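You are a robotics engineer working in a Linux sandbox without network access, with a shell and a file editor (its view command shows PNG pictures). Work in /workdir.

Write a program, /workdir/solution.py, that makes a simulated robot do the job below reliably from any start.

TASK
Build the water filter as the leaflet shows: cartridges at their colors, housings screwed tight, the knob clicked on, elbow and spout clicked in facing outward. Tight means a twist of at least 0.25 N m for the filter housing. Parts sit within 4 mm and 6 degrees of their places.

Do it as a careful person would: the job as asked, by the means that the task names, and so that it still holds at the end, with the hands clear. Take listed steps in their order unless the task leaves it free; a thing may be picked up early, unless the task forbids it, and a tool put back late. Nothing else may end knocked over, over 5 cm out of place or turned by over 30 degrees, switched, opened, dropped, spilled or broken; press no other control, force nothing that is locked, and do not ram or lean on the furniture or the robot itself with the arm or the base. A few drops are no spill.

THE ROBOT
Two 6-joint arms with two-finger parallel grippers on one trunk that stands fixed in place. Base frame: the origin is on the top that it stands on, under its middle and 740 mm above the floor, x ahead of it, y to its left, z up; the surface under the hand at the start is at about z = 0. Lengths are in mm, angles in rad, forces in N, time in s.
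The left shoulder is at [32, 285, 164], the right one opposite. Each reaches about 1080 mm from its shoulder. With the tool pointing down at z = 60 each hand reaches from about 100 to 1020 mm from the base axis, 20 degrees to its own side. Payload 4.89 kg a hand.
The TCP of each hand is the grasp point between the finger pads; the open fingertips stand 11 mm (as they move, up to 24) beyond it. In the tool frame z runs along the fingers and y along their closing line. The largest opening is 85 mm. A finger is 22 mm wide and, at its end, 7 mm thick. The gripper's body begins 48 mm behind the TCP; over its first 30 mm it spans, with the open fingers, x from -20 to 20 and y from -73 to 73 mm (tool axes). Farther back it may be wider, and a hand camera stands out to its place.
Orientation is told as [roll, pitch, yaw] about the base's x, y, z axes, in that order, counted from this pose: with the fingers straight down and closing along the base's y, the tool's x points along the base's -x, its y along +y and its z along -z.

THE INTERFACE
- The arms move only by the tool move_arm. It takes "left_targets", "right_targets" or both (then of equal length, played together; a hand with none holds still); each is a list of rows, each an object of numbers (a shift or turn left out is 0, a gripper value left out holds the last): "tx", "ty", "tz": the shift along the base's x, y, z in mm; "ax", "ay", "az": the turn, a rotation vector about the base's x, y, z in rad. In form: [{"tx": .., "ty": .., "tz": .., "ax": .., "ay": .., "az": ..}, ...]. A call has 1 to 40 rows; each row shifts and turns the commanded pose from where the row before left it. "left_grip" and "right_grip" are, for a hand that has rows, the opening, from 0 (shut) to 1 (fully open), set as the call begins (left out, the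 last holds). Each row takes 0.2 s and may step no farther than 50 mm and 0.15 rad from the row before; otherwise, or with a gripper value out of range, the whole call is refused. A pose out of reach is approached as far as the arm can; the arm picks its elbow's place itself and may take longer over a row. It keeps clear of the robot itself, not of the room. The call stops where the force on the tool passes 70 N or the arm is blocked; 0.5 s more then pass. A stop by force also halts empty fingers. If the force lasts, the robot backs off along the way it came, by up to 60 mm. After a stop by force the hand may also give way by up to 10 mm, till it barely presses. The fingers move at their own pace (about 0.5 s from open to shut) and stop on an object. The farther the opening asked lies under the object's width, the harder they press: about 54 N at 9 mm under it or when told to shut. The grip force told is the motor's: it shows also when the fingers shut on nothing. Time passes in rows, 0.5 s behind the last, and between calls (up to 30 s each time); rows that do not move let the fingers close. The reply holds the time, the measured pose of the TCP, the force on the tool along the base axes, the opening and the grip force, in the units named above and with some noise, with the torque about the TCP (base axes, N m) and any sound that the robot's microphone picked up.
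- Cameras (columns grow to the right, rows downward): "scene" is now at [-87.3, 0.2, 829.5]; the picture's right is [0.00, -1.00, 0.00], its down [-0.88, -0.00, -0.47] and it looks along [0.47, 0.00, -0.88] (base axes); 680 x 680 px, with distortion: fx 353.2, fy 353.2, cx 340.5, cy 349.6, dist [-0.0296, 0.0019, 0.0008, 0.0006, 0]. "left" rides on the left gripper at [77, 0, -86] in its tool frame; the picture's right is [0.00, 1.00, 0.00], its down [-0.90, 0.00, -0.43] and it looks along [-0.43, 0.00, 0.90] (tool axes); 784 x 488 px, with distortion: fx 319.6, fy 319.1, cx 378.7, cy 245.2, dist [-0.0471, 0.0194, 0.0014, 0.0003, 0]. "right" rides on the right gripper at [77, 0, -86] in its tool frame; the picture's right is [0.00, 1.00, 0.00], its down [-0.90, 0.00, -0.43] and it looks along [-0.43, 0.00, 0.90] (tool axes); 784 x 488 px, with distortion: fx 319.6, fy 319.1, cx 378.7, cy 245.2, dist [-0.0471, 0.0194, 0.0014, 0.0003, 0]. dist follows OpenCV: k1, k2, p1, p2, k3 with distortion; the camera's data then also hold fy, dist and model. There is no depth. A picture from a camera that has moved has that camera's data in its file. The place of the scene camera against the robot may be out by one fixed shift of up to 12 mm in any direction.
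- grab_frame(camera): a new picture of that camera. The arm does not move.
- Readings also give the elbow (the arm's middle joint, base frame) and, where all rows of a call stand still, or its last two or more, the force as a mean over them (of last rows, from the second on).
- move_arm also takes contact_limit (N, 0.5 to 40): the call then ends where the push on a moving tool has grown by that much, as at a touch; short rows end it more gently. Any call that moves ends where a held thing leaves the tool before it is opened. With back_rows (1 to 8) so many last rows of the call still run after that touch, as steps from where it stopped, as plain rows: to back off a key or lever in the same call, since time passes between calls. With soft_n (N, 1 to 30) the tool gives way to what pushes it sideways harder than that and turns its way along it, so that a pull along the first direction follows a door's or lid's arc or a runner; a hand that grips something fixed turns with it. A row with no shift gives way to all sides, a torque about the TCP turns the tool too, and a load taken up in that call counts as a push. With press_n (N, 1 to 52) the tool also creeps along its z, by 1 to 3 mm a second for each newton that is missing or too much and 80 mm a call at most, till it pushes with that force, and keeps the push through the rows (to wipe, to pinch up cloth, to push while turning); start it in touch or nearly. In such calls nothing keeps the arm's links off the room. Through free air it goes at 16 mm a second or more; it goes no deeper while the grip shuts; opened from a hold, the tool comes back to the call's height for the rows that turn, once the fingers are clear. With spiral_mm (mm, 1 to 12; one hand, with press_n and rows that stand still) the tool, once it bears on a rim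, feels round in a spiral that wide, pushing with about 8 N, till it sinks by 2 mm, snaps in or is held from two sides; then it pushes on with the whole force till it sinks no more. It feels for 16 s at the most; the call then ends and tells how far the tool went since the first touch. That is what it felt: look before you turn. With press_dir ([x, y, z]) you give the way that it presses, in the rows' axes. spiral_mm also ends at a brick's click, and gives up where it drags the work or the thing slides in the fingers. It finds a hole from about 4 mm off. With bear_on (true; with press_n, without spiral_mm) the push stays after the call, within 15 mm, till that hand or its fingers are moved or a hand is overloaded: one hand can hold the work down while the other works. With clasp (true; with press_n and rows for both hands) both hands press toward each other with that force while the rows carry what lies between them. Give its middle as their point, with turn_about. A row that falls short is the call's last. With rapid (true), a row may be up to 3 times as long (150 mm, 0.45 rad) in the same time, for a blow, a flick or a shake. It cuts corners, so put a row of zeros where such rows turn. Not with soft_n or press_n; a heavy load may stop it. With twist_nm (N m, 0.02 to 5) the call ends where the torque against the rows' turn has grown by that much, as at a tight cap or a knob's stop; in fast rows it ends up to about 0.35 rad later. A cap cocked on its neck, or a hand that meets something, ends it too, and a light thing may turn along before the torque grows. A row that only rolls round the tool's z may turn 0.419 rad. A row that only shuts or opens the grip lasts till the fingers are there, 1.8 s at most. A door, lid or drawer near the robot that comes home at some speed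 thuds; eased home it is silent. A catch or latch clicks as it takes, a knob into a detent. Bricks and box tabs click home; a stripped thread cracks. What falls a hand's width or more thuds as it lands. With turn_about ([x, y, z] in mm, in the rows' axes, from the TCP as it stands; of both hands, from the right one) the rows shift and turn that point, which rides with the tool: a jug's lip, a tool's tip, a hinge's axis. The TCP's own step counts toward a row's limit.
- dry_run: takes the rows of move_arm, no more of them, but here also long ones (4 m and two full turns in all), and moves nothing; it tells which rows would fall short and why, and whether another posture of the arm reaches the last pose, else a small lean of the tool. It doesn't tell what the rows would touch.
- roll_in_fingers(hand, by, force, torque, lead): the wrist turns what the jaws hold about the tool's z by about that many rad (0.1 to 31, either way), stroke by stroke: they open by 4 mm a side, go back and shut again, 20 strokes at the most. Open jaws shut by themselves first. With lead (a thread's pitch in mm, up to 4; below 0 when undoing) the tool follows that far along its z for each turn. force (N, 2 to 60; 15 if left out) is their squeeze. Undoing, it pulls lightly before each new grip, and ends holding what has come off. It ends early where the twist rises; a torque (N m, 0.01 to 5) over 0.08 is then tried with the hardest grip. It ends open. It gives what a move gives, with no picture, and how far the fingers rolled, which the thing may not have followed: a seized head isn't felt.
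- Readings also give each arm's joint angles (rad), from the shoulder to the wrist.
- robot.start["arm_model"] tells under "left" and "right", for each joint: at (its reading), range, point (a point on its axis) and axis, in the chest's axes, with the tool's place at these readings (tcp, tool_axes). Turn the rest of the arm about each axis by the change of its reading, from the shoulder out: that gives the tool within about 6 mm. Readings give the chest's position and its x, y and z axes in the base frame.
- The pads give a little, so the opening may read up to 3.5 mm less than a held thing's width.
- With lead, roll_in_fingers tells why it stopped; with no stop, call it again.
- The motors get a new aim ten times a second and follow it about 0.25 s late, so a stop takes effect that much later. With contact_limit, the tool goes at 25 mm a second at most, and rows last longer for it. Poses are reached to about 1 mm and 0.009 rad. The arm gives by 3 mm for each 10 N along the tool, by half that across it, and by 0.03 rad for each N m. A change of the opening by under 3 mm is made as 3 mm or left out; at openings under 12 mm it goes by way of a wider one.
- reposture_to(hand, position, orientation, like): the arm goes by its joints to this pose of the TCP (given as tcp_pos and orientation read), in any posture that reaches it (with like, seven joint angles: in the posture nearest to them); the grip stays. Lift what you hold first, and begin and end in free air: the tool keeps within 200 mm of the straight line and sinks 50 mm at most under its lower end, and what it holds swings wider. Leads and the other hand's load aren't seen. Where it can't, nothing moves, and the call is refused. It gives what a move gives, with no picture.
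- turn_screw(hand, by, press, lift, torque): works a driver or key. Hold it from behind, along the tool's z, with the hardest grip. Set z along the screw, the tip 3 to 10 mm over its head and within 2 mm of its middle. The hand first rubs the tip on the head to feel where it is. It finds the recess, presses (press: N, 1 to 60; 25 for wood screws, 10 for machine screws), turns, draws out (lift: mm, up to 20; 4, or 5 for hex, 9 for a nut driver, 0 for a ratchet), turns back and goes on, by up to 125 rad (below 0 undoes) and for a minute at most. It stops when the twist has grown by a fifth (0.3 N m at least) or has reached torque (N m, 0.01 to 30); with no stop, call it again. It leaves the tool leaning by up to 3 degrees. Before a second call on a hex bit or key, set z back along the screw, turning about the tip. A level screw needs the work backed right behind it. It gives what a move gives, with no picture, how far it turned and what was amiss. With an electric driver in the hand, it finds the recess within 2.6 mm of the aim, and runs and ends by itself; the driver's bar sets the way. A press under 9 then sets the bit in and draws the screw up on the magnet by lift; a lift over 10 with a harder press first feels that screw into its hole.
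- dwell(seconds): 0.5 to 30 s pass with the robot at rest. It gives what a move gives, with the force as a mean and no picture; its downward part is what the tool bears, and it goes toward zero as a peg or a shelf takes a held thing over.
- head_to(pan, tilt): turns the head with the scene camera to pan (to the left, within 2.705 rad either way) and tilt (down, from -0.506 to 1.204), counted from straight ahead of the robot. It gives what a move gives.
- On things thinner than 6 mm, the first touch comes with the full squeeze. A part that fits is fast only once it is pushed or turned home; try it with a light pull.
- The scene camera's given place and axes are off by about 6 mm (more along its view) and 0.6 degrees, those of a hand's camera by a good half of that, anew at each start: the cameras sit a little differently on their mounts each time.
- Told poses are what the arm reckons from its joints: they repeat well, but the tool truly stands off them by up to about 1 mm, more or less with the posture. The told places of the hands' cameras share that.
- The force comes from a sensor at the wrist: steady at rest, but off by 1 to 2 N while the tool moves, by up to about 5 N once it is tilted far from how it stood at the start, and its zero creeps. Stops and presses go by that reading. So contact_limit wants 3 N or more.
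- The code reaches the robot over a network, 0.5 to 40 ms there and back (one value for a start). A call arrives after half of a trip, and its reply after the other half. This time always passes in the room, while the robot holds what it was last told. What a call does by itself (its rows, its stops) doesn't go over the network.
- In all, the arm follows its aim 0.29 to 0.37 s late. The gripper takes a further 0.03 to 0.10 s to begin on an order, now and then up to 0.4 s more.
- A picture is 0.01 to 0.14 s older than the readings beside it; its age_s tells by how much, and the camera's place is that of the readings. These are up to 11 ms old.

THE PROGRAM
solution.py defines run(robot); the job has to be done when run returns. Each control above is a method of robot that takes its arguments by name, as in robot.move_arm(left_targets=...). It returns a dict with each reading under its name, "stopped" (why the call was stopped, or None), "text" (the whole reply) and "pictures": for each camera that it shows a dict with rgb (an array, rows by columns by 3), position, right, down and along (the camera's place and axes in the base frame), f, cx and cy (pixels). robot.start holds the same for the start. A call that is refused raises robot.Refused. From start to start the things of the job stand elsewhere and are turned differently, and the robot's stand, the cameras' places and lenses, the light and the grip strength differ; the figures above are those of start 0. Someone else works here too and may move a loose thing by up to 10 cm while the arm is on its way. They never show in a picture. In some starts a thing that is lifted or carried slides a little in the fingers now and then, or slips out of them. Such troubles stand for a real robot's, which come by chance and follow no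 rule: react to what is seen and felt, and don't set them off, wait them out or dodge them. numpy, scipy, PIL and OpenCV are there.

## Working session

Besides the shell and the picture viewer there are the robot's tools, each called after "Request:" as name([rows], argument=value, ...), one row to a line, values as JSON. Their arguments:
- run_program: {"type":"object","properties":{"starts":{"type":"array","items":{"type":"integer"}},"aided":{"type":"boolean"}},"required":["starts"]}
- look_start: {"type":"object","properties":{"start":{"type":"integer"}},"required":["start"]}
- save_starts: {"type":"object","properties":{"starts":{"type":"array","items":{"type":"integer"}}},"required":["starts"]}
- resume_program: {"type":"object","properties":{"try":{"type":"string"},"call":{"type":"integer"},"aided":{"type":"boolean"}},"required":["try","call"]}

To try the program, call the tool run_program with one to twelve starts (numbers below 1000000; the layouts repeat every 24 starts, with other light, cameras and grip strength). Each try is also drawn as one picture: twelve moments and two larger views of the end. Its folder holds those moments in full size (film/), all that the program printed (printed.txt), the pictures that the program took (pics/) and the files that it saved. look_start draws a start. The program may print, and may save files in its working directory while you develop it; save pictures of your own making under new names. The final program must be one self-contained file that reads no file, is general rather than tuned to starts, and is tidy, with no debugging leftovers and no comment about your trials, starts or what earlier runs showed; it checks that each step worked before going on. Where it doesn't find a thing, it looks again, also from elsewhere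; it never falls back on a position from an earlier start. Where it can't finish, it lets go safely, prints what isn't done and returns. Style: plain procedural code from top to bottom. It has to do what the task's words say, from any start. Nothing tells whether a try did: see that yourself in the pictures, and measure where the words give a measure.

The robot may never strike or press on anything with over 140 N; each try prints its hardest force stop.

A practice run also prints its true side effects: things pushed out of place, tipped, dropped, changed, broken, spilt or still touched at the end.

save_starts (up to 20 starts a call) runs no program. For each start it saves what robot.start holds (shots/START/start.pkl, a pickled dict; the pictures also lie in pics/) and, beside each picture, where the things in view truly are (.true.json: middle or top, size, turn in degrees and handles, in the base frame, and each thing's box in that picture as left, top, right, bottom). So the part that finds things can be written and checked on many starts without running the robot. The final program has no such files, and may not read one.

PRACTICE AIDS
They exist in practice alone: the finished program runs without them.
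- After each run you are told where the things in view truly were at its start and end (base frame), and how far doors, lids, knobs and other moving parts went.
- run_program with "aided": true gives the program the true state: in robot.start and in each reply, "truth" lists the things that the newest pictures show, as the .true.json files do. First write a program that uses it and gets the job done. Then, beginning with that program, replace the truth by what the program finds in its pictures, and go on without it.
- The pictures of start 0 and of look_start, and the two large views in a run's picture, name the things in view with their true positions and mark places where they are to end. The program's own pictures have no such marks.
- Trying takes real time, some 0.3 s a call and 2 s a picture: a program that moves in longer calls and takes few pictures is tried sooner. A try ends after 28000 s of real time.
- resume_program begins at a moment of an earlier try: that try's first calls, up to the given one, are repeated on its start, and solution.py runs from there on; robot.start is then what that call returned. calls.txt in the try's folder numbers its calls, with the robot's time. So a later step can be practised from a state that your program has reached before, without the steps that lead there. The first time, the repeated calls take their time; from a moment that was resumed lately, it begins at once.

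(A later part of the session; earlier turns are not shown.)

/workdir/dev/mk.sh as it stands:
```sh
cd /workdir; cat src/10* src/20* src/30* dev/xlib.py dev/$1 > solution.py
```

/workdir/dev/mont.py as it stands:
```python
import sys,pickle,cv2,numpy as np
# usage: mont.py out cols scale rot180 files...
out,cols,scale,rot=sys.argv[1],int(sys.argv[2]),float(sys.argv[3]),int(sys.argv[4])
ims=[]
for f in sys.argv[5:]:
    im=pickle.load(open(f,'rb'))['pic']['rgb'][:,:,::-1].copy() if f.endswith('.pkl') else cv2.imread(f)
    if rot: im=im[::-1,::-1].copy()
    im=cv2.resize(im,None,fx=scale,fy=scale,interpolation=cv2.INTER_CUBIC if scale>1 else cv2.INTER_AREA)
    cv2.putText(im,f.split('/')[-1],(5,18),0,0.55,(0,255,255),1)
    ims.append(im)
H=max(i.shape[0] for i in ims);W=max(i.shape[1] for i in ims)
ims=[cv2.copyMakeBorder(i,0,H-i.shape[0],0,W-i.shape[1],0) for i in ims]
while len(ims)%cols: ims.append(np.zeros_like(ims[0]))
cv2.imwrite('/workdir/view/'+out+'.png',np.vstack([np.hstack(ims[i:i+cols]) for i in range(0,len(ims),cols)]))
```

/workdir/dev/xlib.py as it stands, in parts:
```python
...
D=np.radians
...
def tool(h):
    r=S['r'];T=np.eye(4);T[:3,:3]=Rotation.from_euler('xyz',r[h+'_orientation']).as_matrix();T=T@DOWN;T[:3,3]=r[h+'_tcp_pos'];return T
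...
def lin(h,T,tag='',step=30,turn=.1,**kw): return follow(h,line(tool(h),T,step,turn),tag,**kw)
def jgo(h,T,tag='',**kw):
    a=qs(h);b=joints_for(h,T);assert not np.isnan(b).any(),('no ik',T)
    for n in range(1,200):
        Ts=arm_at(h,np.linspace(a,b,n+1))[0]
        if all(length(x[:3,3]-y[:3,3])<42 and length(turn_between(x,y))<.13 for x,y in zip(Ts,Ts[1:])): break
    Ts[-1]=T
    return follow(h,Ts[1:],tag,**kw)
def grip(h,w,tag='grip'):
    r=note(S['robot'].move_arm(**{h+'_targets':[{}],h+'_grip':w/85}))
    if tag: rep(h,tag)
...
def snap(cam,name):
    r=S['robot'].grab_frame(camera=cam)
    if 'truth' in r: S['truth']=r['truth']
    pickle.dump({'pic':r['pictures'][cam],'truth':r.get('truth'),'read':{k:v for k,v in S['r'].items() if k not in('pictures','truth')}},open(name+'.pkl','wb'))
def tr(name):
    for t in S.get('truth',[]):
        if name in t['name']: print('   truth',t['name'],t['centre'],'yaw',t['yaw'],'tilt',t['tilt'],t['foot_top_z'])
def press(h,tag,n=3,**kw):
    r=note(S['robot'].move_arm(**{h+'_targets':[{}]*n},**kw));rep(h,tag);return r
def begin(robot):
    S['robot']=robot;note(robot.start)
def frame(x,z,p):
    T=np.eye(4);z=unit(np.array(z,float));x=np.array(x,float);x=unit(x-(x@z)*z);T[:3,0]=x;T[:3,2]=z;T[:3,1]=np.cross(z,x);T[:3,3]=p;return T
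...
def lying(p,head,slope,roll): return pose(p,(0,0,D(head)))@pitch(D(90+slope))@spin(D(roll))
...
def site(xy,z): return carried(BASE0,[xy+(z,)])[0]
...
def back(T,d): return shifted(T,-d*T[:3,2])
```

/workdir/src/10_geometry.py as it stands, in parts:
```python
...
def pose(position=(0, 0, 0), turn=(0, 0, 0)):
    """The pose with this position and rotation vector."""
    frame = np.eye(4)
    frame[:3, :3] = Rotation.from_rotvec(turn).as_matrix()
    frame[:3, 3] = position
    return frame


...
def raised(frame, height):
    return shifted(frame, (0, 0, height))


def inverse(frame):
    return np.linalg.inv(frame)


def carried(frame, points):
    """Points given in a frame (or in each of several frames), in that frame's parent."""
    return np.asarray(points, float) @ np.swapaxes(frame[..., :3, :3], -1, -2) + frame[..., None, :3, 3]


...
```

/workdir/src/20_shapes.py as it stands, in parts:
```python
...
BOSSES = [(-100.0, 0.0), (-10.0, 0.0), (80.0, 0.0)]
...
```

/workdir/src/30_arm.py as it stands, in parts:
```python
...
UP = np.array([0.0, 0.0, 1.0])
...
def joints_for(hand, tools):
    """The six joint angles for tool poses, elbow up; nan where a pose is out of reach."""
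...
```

Request:
resume_program(try="012_start0", call=93, aided=true)

```text
start 0: the program ran to its end; ended at 147 s after 81 calls; force stops 0; side effects: none; picture: runs/018_start0/film.png
truly, at the start (base frame, mm): water filter base middle [177.0, -10.0, 33.0], turned 89.0 degrees; seal ring middle [281.0, -266.0, 15.0], turned -80.0 degrees; white filter cartridge middle [358.0, 122.0, 45.0], turned 51.0 degrees; seal ring middle [296.0, -349.0, 15.0], turned -80.0 degrees; black filter cartridge middle [404.0, 474.0, 45.0], turned -133.0 degrees; seal ring middle [311.0, -432.0, 15.0], turned -80.0 degrees; green filter cartridge middle [172.0, 278.0, 45.0], turned 60.0 degrees; filter housing middle [364.0, 258.0, 28.0], turned 39.0 degrees; filter housing middle [272.0, 393.0, 28.0], turned 173.0 degrees; filter housing middle [604.0, 307.0, 28.0], turned -35.0 degrees; inlet elbow middle [432.0, -217.0, 9.0], turned -32.0 degrees; flow knob middle [354.0, -124.0, 11.0], turned -126.0 degrees; filter spout middle [533.0, -439.0, 10.0], turned -20.0 degrees; water filter leaflet middle [594.0, 10.0, 133.0], turned -87.0 degrees; spout holder middle [457.0, -389.0, 11.0], turned -79.0 degrees
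truly, at the end (base frame, mm): water filter base middle [177.0, -10.0, 33.0], turned 89.0 degrees; seal ring middle [175.0, -110.0, 33.0], turned -90.0 degrees; white filter cartridge middle [358.0, 122.0, 45.0], turned 51.0 degrees; seal ring middle [297.0, -348.0, 15.0], turned -85.0 degrees; black filter cartridge middle [404.0, 474.0, 45.0], turned -133.0 degrees; seal ring middle [311.0, -432.0, 15.0], turned -80.0 degrees; green filter cartridge middle [172.0, 278.0, 45.0], turned 60.0 degrees; filter housing middle [364.0, 258.0, 28.0], turned 39.0 degrees; filter housing middle [272.0, 393.0, 28.0], turned 173.0 degrees; filter housing middle [604.0, 307.0, 28.0], turned -35.0 degrees; inlet elbow middle [173.0, -181.0, 55.0], turned 87.0 degrees; flow knob middle [354.0, -124.0, 11.0], turned -126.0 degrees; filter spout middle [533.0, -439.0, 10.0], turned -20.0 degrees; seal rest middle [296.0, -349.0, 6.0], turned -80.0 degrees; spout holder middle [457.0, -389.0, 11.0], turned -79.0 degrees; water filter leaflet middle [594.0, 10.0, 133.0], turned -87.0 degrees
0] yaw -80.0 tilt 0 [12.0, 17.0]
   truth seal ring [311.0, -432.0, 15.0] yaw -80.0 tilt 0 [12.0, 17.0]
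4 [ 298. -349.]
at t 117.0 [ 318.7 -345.    37.3] ('err', array([ 0.02,  0.35, -0.06]), array([-0.05,  0.28,  0.32])) F [-0.4, 0.4, -0.1] M [-0.05, -0.06, 0.02] w 20.0 0.1  
grip t 118.0 [ 318.7 -345.    37.3]  F [-0.6, 0.5, 0.2] M [-0.04, -0.09, 0.0] w 7.6 53.8  
   truth seal ring [175.0, -110.0, 33.0] yaw -90.0 tilt 0 [30.0, 35.0]
   truth seal ring [296.0, -349.0, 15.0] yaw -82.0 tilt 1 [12.0, 18.0]
   truth seal ring [311.0, -432.0, 15.0] yaw -80.0 tilt 0 [12.0, 17.0]
5 [ 296. -349.]
at t 123.7 [ 315.5 -361.6   37.2] ('err', array([ 0.41,  0.76, -0.16]), array([-0.07,  0.4 , -0.28])) F [-0.4, 0.2, 0.7] M [-0.03, -0.06, 0.0] w 20.0 0.1  
grip t 124.7 [ 315.5 -361.6   37.2]  F [-0.2, 0.6, 1.3] M [-0.05, -0.05, -0.02] w 7.6 53.5  
   truth seal ring [175.0, -110.0, 33.0] yaw -90.0 tilt 0 [30.0, 35.0]
   truth seal ring [297.0, -349.0, 15.0] yaw -84.0 tilt 0 [12.0, 17.0]
   truth seal ring [311.0, -432.0, 15.0] yaw -80.0 tilt 0 [12.0, 17.0]
6 [ 297. -349.]
at t 130.4 [ 300.6 -371.3   37.3] ('err', array([-0.45,  0.65, -0.06]), array([ 0.11,  0.02, -0.2 ])) F [0.1, 0.1, -0.5] M [0.0, 0.01, 0.01] w 20.4 0.1  
grip t 131.4 [ 300.7 -371.4   37.3]  F [-0.1, 0.0, -0.4] M [0.02, -0.01, -0.01] w 7.6 53.5  
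   truth seal ring [175.0, -110.0, 33.0] yaw -90.0 tilt 0 [30.0, 35.0]
   truth seal ring [297.0, -348.0, 15.0] yaw -84.0 tilt 0 [12.0, 17.0]
   truth seal ring [311.0, -432.0, 15.0] yaw -80.0 tilt 0 [12.0, 17.0]
7 [ 297. -348.]
at t 138.4 [ 320.  -344.5   38.1] ('err', array([ 0.05, -0.55, -0.06]), array([ 0.39, -0.22, -0.02])) F [0.5, -0.1, -0.3] M [0.03, 0.08, 0.01] w 20.0 0.0  
grip t 139.4 [ 320.  -344.4   38. ]  F [0.2, 0.0, 0.0] M [0.03, 0.02, 0.01] w 7.6 44.6  
   truth seal ring [175.0, -110.0, 33.0] yaw -90.0 tilt 0 [30.0, 35.0]
   truth seal ring [297.0, -348.0, 15.0] yaw -84.0 tilt 1 [12.0, 18.0]
   truth seal ring [311.0, -432.0, 15.0] yaw -80.0 tilt 0 [12.0, 17.0]
8 [ 297. -348.]
at t 144.4 [ 319.6 -344.2   38. ] ('err', array([-0.35, -0.25, -0.16]), array([ 0.33, -0.23, -0.02])) F [0.1, -0.2, -0.7] M [0.02, 0.02, 0.0] w 14.4 0.0  
grip t 145.4 [ 319.7 -344.1   37.8]  F [0.1, 0.0, -0.7] M [0.0, 0.01, -0.01] w 7.6 45.2  
   truth seal ring [175.0, -110.0, 33.0] yaw -90.0 tilt 0 [30.0, 35.0]
   truth seal ring [297.0, -348.0, 15.0] yaw -85.0 tilt 0 [12.0, 17.0]
   truth seal ring [311.0, -432.0, 15.0] yaw -80.0 tilt 0 [12.0, 17.0]
9 [ 297. -348.]
```

```bash
cd /workdir; d=$(ls -d runs/* | tail -1); echo $d; cut -c1-200 $d/printed.txt | grep -v '175.0, -110' | grep -v ', -43[0-9].0, 15'; python - <<EOF
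import pickle,cv2,numpy as np
ims=[cv2.resize(pickle.load(open('$d/s%d.pkl'%k,'rb'))['pic']['rgb'][190:370,290:510,::-1],None,fx=1.7,fy=1.7,interpolation=cv2.INTER_CUBIC) for k in range(10)]
cv2.imwrite('view/a.png',np.vstack([np.hstack(ims[:5]),np.hstack(ims[5:])]))
EOF
```

```text
runs/018_start0
at t 89.8 [ 319.4 -345.    37.1] ('err', array([ 0.15,  0.55, -0.26]), array([-0.13,  0.09,  0.21])) F [-0.6, -0.6, 0.5] M [0.1, -0.08, 0.01] w 20.0 0.2  
grip t 90.9 [ 319.4 -345.    37.1]  F [-0.6, -0.6, 0.8] M [0.1, -0.08, 0.0] w 7.2 54.0  
   truth seal ring [296.0, -349.0, 15.0] yaw -80.0 tilt 0 [12.0, 17.0]
0 [ 296. -349.]
at t 95.3 [ 319.2 -345.    37.3] ('err', array([ 0.25, -0.05, -0.06]), array([-0.02,  0.11,  0.21])) F [0.7, 0.2, 0.9] M [-0.01, 0.09, 0.0] w 20.0 0.0  
grip t 96.3 [ 319.2 -345.    37.3]  F [0.7, 0.0, 1.0] M [0.01, 0.09, 0.01] w 7.2 53.6  
   truth seal ring [296.0, -349.0, 15.0] yaw -80.0 tilt 0 [12.0, 17.0]
1 [ 296. -349.]
at t 100.7 [ 319.1 -344.7   37.3] ('err', array([ 0.15,  0.25, -0.06]), array([-0.01,  0.06,  0.21])) F [0.4, 0.1, -0.4] M [-0.01, 0.05, -0.01] w 14.0 0.0  
grip t 101.7 [ 319.1 -344.7   37.3]  F [0.1, 0.1, 0.0] M [0.01, 0.0, 0.0] w 7.2 53.6  
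   truth seal ring [296.0, -349.0, 15.0] yaw -80.0 tilt 0 [12.0, 17.0]
2 [ 296. -349.]
at t 106.2 [ 319.4 -345.7   36.9] ('err', array([ 0.45, -0.75, -0.46]), array([-0.02,  0.11,  0.21])) F [0.2, 0.4, -0.3] M [-0.03, 0.03, 0.0] w 20.0 0.0  
grip t 107.2 [ 319.1 -345.6   37.9]  F [0.0, 0.7, -0.4] M [-0.07, 0.01, -0.01] w 7.2 13.8  
   truth seal ring [296.0, -350.0, 15.0] yaw -79.0 tilt 0 [12.0, 18.0]
3 [ 296. -350.]
at t 111.6 [ 321.1 -345.7   37.2] ('err', array([ 0.48, -0.04, -0.16]), array([-0.04,  0.23,  0.21])) F [-0.5, -0.5, 0.0] M [0.07, -0.08, -0.01] w 19.6 0.0  
grip t 112.6 [ 321.1 -345.7   37.2]  F [-0.3, -0.3, -0.1] M [0.04, -0.04, 0.0] w 7.2 54.1  
   truth seal ring [298.0, -349.0, 15.0] yaw -80.0 tilt 0 [12.0, 17.0]
4 [ 298. -349.]
at t 117.0 [ 318.7 -345.    37.3] ('err', array([ 0.02,  0.35, -0.06]), array([-0.05,  0.28,  0.32])) F [-0.4, 0.4, -0.1] M [-0.05, -0.06, 0.02] w 20.0 0.1  
grip t 118.0 [ 318.7 -345.    37.3]  F [-0.6, 0.5, 0.2] M [-0.04, -0.09, 0.0] w 7.6 53.8  
   truth seal ring [296.0, -349.0, 15.0] yaw -82.0 tilt 1 [12.0, 18.0]
5 [ 296. -349.]
at t 123.7 [ 315.5 -361.6   37.2] ('err', array([ 0.41,  0.76, -0.16]), array([-0.07,  0.4 , -0.28])) F [-0.4, 0.2, 0.7] M [-0.03, -0.06, 0.0] w 20.0 0.1  
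grip t 124.7 [ 315.5 -361.6   37.2]  F [-0.2, 0.6, 1.3] M [-0.05, -0.05, -0.02] w 7.6 53.5  
   truth seal ring [297.0, -349.0, 15.0] yaw -84.0 tilt 0 [12.0, 17.0]
6 [ 297. -349.]
at t 130.4 [ 300.6 -371.3   37.3] ('err', array([-0.45,  0.65, -0.06]), array([ 0.11,  0.02, -0.2 ])) F [0.1, 0.1, -0.5] M [0.0, 0.01, 0.01] w 20.4 0.1  
grip t 131.4 [ 300.7 -371.4   37.3]  F [-0.1, 0.0, -0.4] M [0.02, -0.01, -0.01] w 7.6 53.5  
   truth seal ring [297.0, -348.0, 15.0] yaw -84.0 tilt 0 [12.0, 17.0]
7 [ 297. -348.]
at t 138.4 [ 320.  -344.5   38.1] ('err', array([ 0.05, -0.55, -0.06]), array([ 0.39, -0.22, -0.02])) F [0.5, -0.1, -0.3] M [0.03, 0.08, 0.01] w 20.0 0.0  
grip t 139.4 [ 320.  -344.4   38. ]  F [0.2, 0.0, 0.0] M [0.03, 0.02, 0.01] w 7.6 44.6  
   truth seal ring [297.0, -348.0, 15.0] yaw -84.0 tilt 1 [12.0, 18.0]
8 [ 297. -348.]
at t 144.4 [ 319.6 -344.2   38. ] ('err', array([-0.35, -0.25, -0.16]), array([ 0.33, -0.23, -0.02])) F [0.1, -0.2, -0.7] M [0.02, 0.02, 0.0] w 14.4 0.0  
grip t 145.4 [ 319.7 -344.1   37.8]  F [0.1, 0.0, -0.7] M [0.0, 0.01, -0.01] w 7.6 45.2  
   truth seal ring [297.0, -348.0, 15.0] yaw -85.0 tilt 0 [12.0, 17.0]
9 [ 297. -348.]
```

View /workdir/view/a.png

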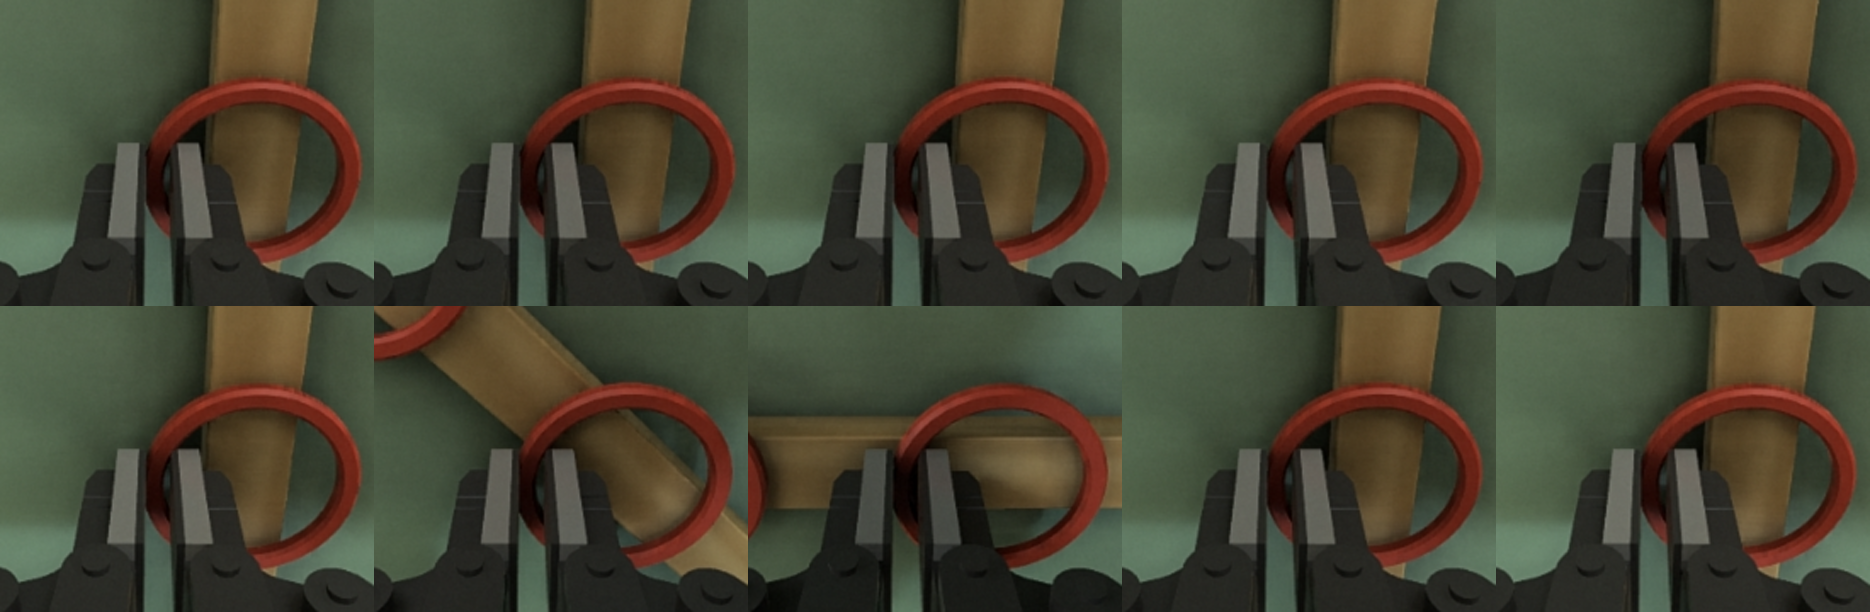

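```bash
cd /workdir
sed -n '162,171p' runs/017_start0/calls.txt | tr '\n' ';'
cat > dev/x3.py <<'EOF'
def run(robot):
    begin(robot);h='left'
    E=lying((320,222,28.1),39.1,0.4,0)
    a=E[:3,2];G=frame(-UP,-UP-a,carried(E,[(0,0,100)])[0])
    print(joints_for(h,G))
    jgo(h,raised(back(G,70),100),'above',grip=76)
    lin(h,back(G,70),'pre');snap(h,'pre')
    lin(h,G,'at');snap(h,'at');grip(h,42);snap(h,'closed');tr('housing')
    H=inverse(tool(h))@E
    lin(h,raised(tool(h),200),'lift');press(h,'still');snap(h,'lifted');tr('housing')
    best=None
    for yaw in range(0,360,15):
        P=pose(site(BOSSES[0],50),(0,0,D(yaw)));T=P@inverse(H)
        print(yaw,joints_for(h,T),T[:3,2],T[:3,1])
        if T[0,2]<-.69: best=P
    print('H',H.tolist())
EOF
sh dev/mk.sh x3.py
```

```text
162 171.5 s move_arm;163 172.7 s move_arm;164 172.7 s grab_frame;165 173.8 s move_arm;166 175.2 s move_arm;167 175.2 s grab_frame;168 178.3 s move_arm;169 178.3 s grab_frame;170 179.3 s move_arm;171 180.4 s move_arm;
```

Request:
resume_program(try="017_start0", call=166, aided=true)

```text
start 0: the program ran to its end; ended at 186 s after 10 calls; force stops 0; side effects: wf housing0 is still touched; picture: runs/019_start0/film.png
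truly, at the start (base frame, mm): water filter base middle [177.0, -10.0, 33.0], turned 89.0 degrees; seal ring middle [281.0, -266.0, 15.0], turned -80.0 degrees; white filter cartridge middle [358.0, 122.0, 45.0], turned 51.0 degrees; seal ring middle [296.0, -349.0, 15.0], turned -80.0 degrees; black filter cartridge middle [404.0, 474.0, 45.0], turned -133.0 degrees; seal ring middle [311.0, -432.0, 15.0], turned -80.0 degrees; green filter cartridge middle [172.0, 278.0, 45.0], turned 60.0 degrees; filter housing middle [364.0, 258.0, 28.0], turned 39.0 degrees; filter housing middle [272.0, 393.0, 28.0], turned 173.0 degrees; filter housing middle [604.0, 307.0, 28.0], turned -35.0 degrees; inlet elbow middle [432.0, -217.0, 9.0], turned -32.0 degrees; flow knob middle [354.0, -124.0, 11.0], turned -126.0 degrees; filter spout middle [533.0, -439.0, 10.0], turned -20.0 degrees; water filter leaflet middle [594.0, 10.0, 133.0], turned -87.0 degrees; spout holder middle [457.0, -389.0, 11.0], turned -79.0 degrees
truly, at the end (base frame, mm): water filter base middle [177.0, -10.0, 33.0], turned 89.0 degrees; seal ring middle [175.0, -110.0, 33.0], turned -90.0 degrees; white filter cartridge middle [176.0, -111.0, 95.0], turned -39.0 degrees; seal ring middle [300.0, -349.0, 15.0], turned -79.0 degrees; black filter cartridge middle [177.0, -21.0, 95.0], turned 136.0 degrees; seal ring middle [179.0, 70.0, 33.0], turned -87.0 degrees; green filter cartridge middle [190.0, 285.0, 45.0], turned 47.0 degrees; filter housing middle [364.0, 257.0, 228.0], turned 54.0 degrees; filter housing middle [272.0, 393.0, 28.0], turned 173.0 degrees; filter housing middle [604.0, 307.0, 28.0], turned -35.0 degrees; inlet elbow middle [173.0, -181.0, 55.0], turned 87.0 degrees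; flow knob middle [354.0, -124.0, 11.0], turned -126.0 degrees; filter spout middle [533.0, -439.0, 10.0], turned -20.0 degrees; spout holder middle [457.0, -389.0, 11.0], turned -79.0 degrees; seal rest middle [300.0, -349.0, 6.0], turned -79.0 degrees; water filter leaflet middle [594.0, 10.0, 133.0], turned -87.0 degrees
 284.7 227.9]  F [1.1, 1.0, -0.4] M [-0.03, 0.06, -0.09] w 53.6 53.5  ['hardest press of base, trunk or arm so far: 69 N', 'stops so far: 1']
   truth filter housing [364.0, 257.0, 228.0] yaw 54.0 tilt 91 [199.0, 257.0]
   truth filter housing [272.0, 393.0, 28.0] yaw 173.0 tilt 91 [-1.0, 56.0]
   truth filter housing [604.0, 307.0, 28.0] yaw -35.0 tilt 91 [-1.0, 56.0]
0 [ 1.42  0.31  2.    2.45  2.35 -1.78] [ 0.71  0.   -0.7 ] [ 0. -1. -0.]
15 [ 1.42  0.35  1.85  2.08  2.35 -1.41] [ 0.69  0.19 -0.7 ] [ 0.26 -0.97 -0.  ]
30 [ 1.41  0.41  1.69  1.76  2.3  -1.08] [ 0.62  0.36 -0.7 ] [ 0.5  -0.87 -0.  ]
45 [ 1.37  0.49  1.54  1.51  2.2  -0.81] [ 0.5  0.5 -0.7] [ 0.71 -0.71 -0.  ]
60 [ 1.33  0.55  1.4   1.32  2.08 -0.6 ] [ 0.35  0.62 -0.7 ] [ 0.87 -0.5  -0.  ]
75 [ 1.28  0.6   1.3   1.19  1.95 -0.41] [ 0.18  0.69 -0.7 ] [ 0.97 -0.26 -0.  ]
90 [ 1.22  0.64  1.24  1.11  1.82 -0.25] [-0.    0.71 -0.7 ] [ 1.  0. -0.]
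105 [ 1.16  0.65  1.22  1.08  1.68 -0.11] [-0.19  0.69 -0.7 ] [ 0.97  0.26 -0.  ]
120 [1.09 0.63 1.24 1.08 1.54 0.03] [-0.36  0.62 -0.7 ] [ 0.87  0.5  -0.  ]
135 [1.03 0.59 1.3  1.12 1.4  0.17] [-0.5  0.5 -0.7] [ 0.71  0.71 -0.  ]
150 [0.96 0.54 1.4  1.2  1.26 0.32] [-0.62  0.35 -0.7 ] [ 0.5   0.87 -0.  ]
165 [0.9  0.46 1.53 1.31 1.13 0.48] [-0.69  0.18 -0.7 ] [ 0.26  0.97 -0.  ]
180 [0.85 0.38 1.68 1.47 1.01 0.67] [-0.71 -0.   -0.7 ] [-0.  1. -0.]
195 [0.8  0.29 1.84 1.67 0.9  0.9 ] [-0.69 -0.19 -0.7 ] [-0.26  0.97 -0.  ]
210 [0.77 0.21 2.   1.94 0.82 1.19] [-0.62 -0.36 -0.7 ] [-0.5   0.87 -0.  ]
225 [0.76 0.14 2.16 2.27 0.78 1.53] [-0.5 -0.5 -0.7] [-0.71  0.71 -0.  ]
240 [0.77 0.11 2.29 2.65 0.81 1.91] [-0.35 -0.62 -0.7 ] [-0.87  0.5  -0.  ]
255 [0.81 0.12 2.38 2.98 0.92 2.29] [-0.18 -0.69 -0.7 ] [-0.97  0.26 -0.  ]
270 [0.9  0.13 2.42 3.23 1.11 2.63] [ 0.   -0.71 -0.7 ] [-1. -0. -0.]
285 [1.01 0.16 2.43 3.35 1.36 2.93] [ 0.19 -0.69 -0.7 ] [-0.97 -0.26 -0.  ]
300 [nan nan nan nan nan nan] [ 0.36 -0.62 -0.7 ] [-0.87 -0.5  -0.  ]
315 [ 1.25  0.22  2.33  3.28  1.9  -2.8 ] [ 0.5 -0.5 -0.7] [-0.71 -0.71 -0.  ]
330 [ 1.34  0.25  2.24  3.1   2.12 -2.5 ] [ 0.62 -0.35 -0.7 ] [-0.5  -0.87 -0.  ]
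345 [ 1.4   0.28  2.13  2.81  2.27 -2.15] [ 0.69 -0.18 -0.7 ] [-0.26 -0.97 -0.  ]
H [[0.7032927093320697, -0.0012926954753126566, 0.7108992150359749, -70.99451076525352], [1.2783266468876432e-05, -0.999998323566271, -0.0018310382945599293, -0.21071138342883344], [0.7109003902354712, 0.0012968434971703205, -0.7032915137835798, 70.51407690607027], [0.0, 0.0, 0.0, 1.0]]
```

```bash
cd /workdir; d=$(ls -d runs/* | tail -1); echo $d; sed "s/, *'hardest.*//; s/\['hardest.*//" $d/printed.txt | cut -c1-420; tail -2 $d/calls.txt; python dev/mont.py a 2 0.8 0 $d/{pre,at,closed,lifted}.pkl
```

```text
runs/019_start0
[-0.23  0.31  2.15  1.72  1.26 -2.81]
above t 178.4 [436.5 316.4 176.6] ('err', array([ 0.35,  0.01, -0.13]), array([-0.44, -0.35,  0.06])) F [0.8, 0.5, 0.3] M [0.02, 0.04, -0.09] w 76.0 0.1  
pre t 179.9 [436.  316.7  76.7] ('err', array([-0.15,  0.31, -0.03]), array([ 0.03,  0.41, -0.1 ])) F [0.5, 0.8, 1.2] M [0.03, -0.05, -0.04] w 76.0 0.1  
at t 181.2 [397.8 284.8  27.3] ('err', array([ 0.2 , -0.27, -0.1 ]), array([ 0.07, -0.08, -0.1 ])) F [0.5, 1.3, 1.4] M [-0.01, -0.05, 0.01] w 76.0 0.0  
grip t 182.2 [397.9 284.8  27.6]  F [0.5, 1.4, 3.7] M [0.01, -0.08, 0.0] w 53.6 53.3  
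   truth filter housing [364.0, 257.0, 28.0] yaw 53.0 tilt 91 [-1.0, 56.0]
   truth filter housing [272.0, 393.0, 28.0] yaw 173.0 tilt 91 [-1.0, 56.0]
   truth filter housing [604.0, 307.0, 28.0] yaw -35.0 tilt 91 [-1.0, 56.0]
lift t 184.3 [397.4 284.6 228. ] ('err', array([-0.5, -0.2,  0.4]), array([ 0.04, -0.04, -0.  ])) F [0.9, 0.8, -0.2] M [-0.01, 0.03, -0.08] w 53.6 54.0  
still t 185.5 [397.7 284.7 227.9]  F [1.1, 1.0, -0.4] M [-0.03, 0.06, -0.09] w 53.6 53.5  
   truth filter housing [364.0, 257.0, 228.0] yaw 54.0 tilt 91 [199.0, 257.0]
   truth filter housing [272.0, 393.0, 28.0] yaw 173.0 tilt 91 [-1.0, 56.0]
   truth filter housing [604.0, 307.0, 28.0] yaw -35.0 tilt 91 [-1.0, 56.0]
0 [ 1.42  0.31  2.    2.45  2.35 -1.78] [ 0.71  0.   -0.7 ] [ 0. -1. -0.]
15 [ 1.42  0.35  1.85  2.08  2.35 -1.41] [ 0.69  0.19 -0.7 ] [ 0.26 -0.97 -0.  ]
30 [ 1.41  0.41  1.69  1.76  2.3  -1.08] [ 0.62  0.36 -0.7 ] [ 0.5  -0.87 -0.  ]
45 [ 1.37  0.49  1.54  1.51  2.2  -0.81] [ 0.5  0.5 -0.7] [ 0.71 -0.71 -0.  ]
60 [ 1.33  0.55  1.4   1.32  2.08 -0.6 ] [ 0.35  0.62 -0.7 ] [ 0.87 -0.5  -0.  ]
75 [ 1.28  0.6   1.3   1.19  1.95 -0.41] [ 0.18  0.69 -0.7 ] [ 0.97 -0.26 -0.  ]
90 [ 1.22  0.64  1.24  1.11  1.82 -0.25] [-0.    0.71 -0.7 ] [ 1.  0. -0.]
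105 [ 1.16  0.65  1.22  1.08  1.68 -0.11] [-0.19  0.69 -0.7 ] [ 0.97  0.26 -0.  ]
120 [1.09 0.63 1.24 1.08 1.54 0.03] [-0.36  0.62 -0.7 ] [ 0.87  0.5  -0.  ]
135 [1.03 0.59 1.3  1.12 1.4  0.17] [-0.5  0.5 -0.7] [ 0.71  0.71 -0.  ]
150 [0.96 0.54 1.4  1.2  1.26 0.32] [-0.62  0.35 -0.7 ] [ 0.5   0.87 -0.  ]
165 [0.9  0.46 1.53 1.31 1.13 0.48] [-0.69  0.18 -0.7 ] [ 0.26  0.97 -0.  ]
180 [0.85 0.38 1.68 1.47 1.01 0.67] [-0.71 -0.   -0.7 ] [-0.  1. -0.]
195 [0.8  0.29 1.84 1.67 0.9  0.9 ] [-0.69 -0.19 -0.7 ] [-0.26  0.97 -0.  ]
210 [0.77 0.21 2.   1.94 0.82 1.19] [-0.62 -0.36 -0.7 ] [-0.5   0.87 -0.  ]
225 [0.76 0.14 2.16 2.27 0.78 1.53] [-0.5 -0.5 -0.7] [-0.71  0.71 -0.  ]
240 [0.77 0.11 2.29 2.65 0.81 1.91] [-0.35 -0.62 -0.7 ] [-0.87  0.5  -0.  ]
255 [0.81 0.12 2.38 2.98 0.92 2.29] [-0.18 -0.69 -0.7 ] [-0.97  0.26 -0.  ]
270 [0.9  0.13 2.42 3.23 1.11 2.63] [ 0.   -0.71 -0.7 ] [-1. -0. -0.]
285 [1.01 0.16 2.43 3.35 1.36 2.93] [ 0.19 -0.69 -0.7 ] [-0.97 -0.26 -0.  ]
300 [nan nan nan nan nan nan] [ 0.36 -0.62 -0.7 ] [-0.87 -0.5  -0.  ]
315 [ 1.25  0.22  2.33  3.28  1.9  -2.8 ] [ 0.5 -0.5 -0.7] [-0.71 -0.71 -0.  ]
330 [ 1.34  0.25  2.24  3.1   2.12 -2.5 ] [ 0.62 -0.35 -0.7 ] [-0.5  -0.87 -0.  ]
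345 [ 1.4   0.28  2.13  2.81  2.27 -2.15] [ 0.69 -0.18 -0.7 ] [-0.26 -0.97 -0.  ]
H [[0.7032927093320697, -0.0012926954753126566, 0.7108992150359749, -70.99451076525352], [1.2783266468876432e-05, -0.999998323566271, -0.0018310382945599293, -0.21071138342883344], [0.7109003902354712, 0.0012968434971703205, -0.7032915137835798, 70.51407690607027], [0.0, 0.0, 0.0, 1.0]]
175 185.5 s move_arm
176 185.5 s grab_frame
```

View /workdir/view/a.png

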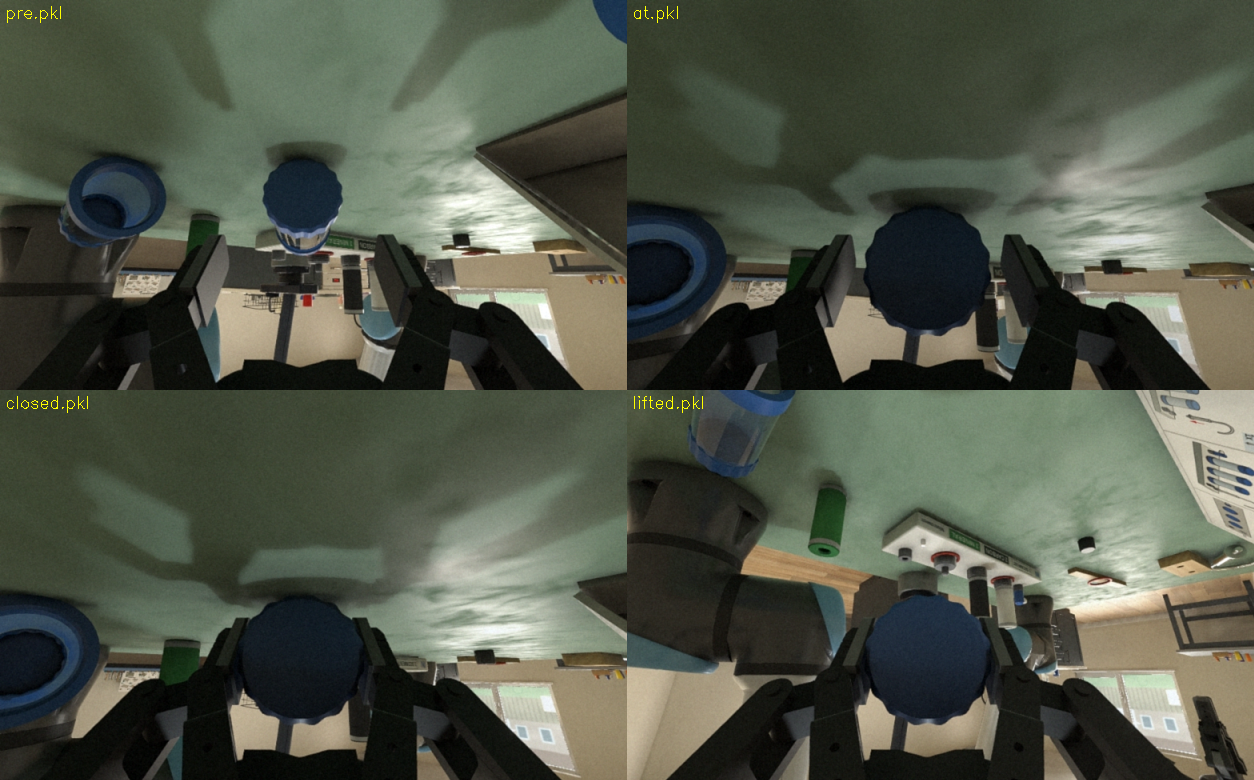

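```bash
cd /workdir; ls; ls src dev runs
```

```text
dev
pics
runs
shots
solution.py
src
start0
view
dev:
basefit.pkl
cam.py
fit0.py
mk.sh
mont.py
t1.py
t2.py
t3.py
t4.py
t5.py
t6.py
t7.py
t8.py
tab.py
x1.py
x2.py
x3.py
xlib.py

runs:
002_start1
004_start0
005_start0
006_start0
007_start0
008_start0
009_start0
010_start0
011_start0
012_start0
013_start0
014_start0
015_start0
016_start0
017_start0
018_start0
019_start0

src:
10_geometry.py
20_shapes.py
30_arm.py
```

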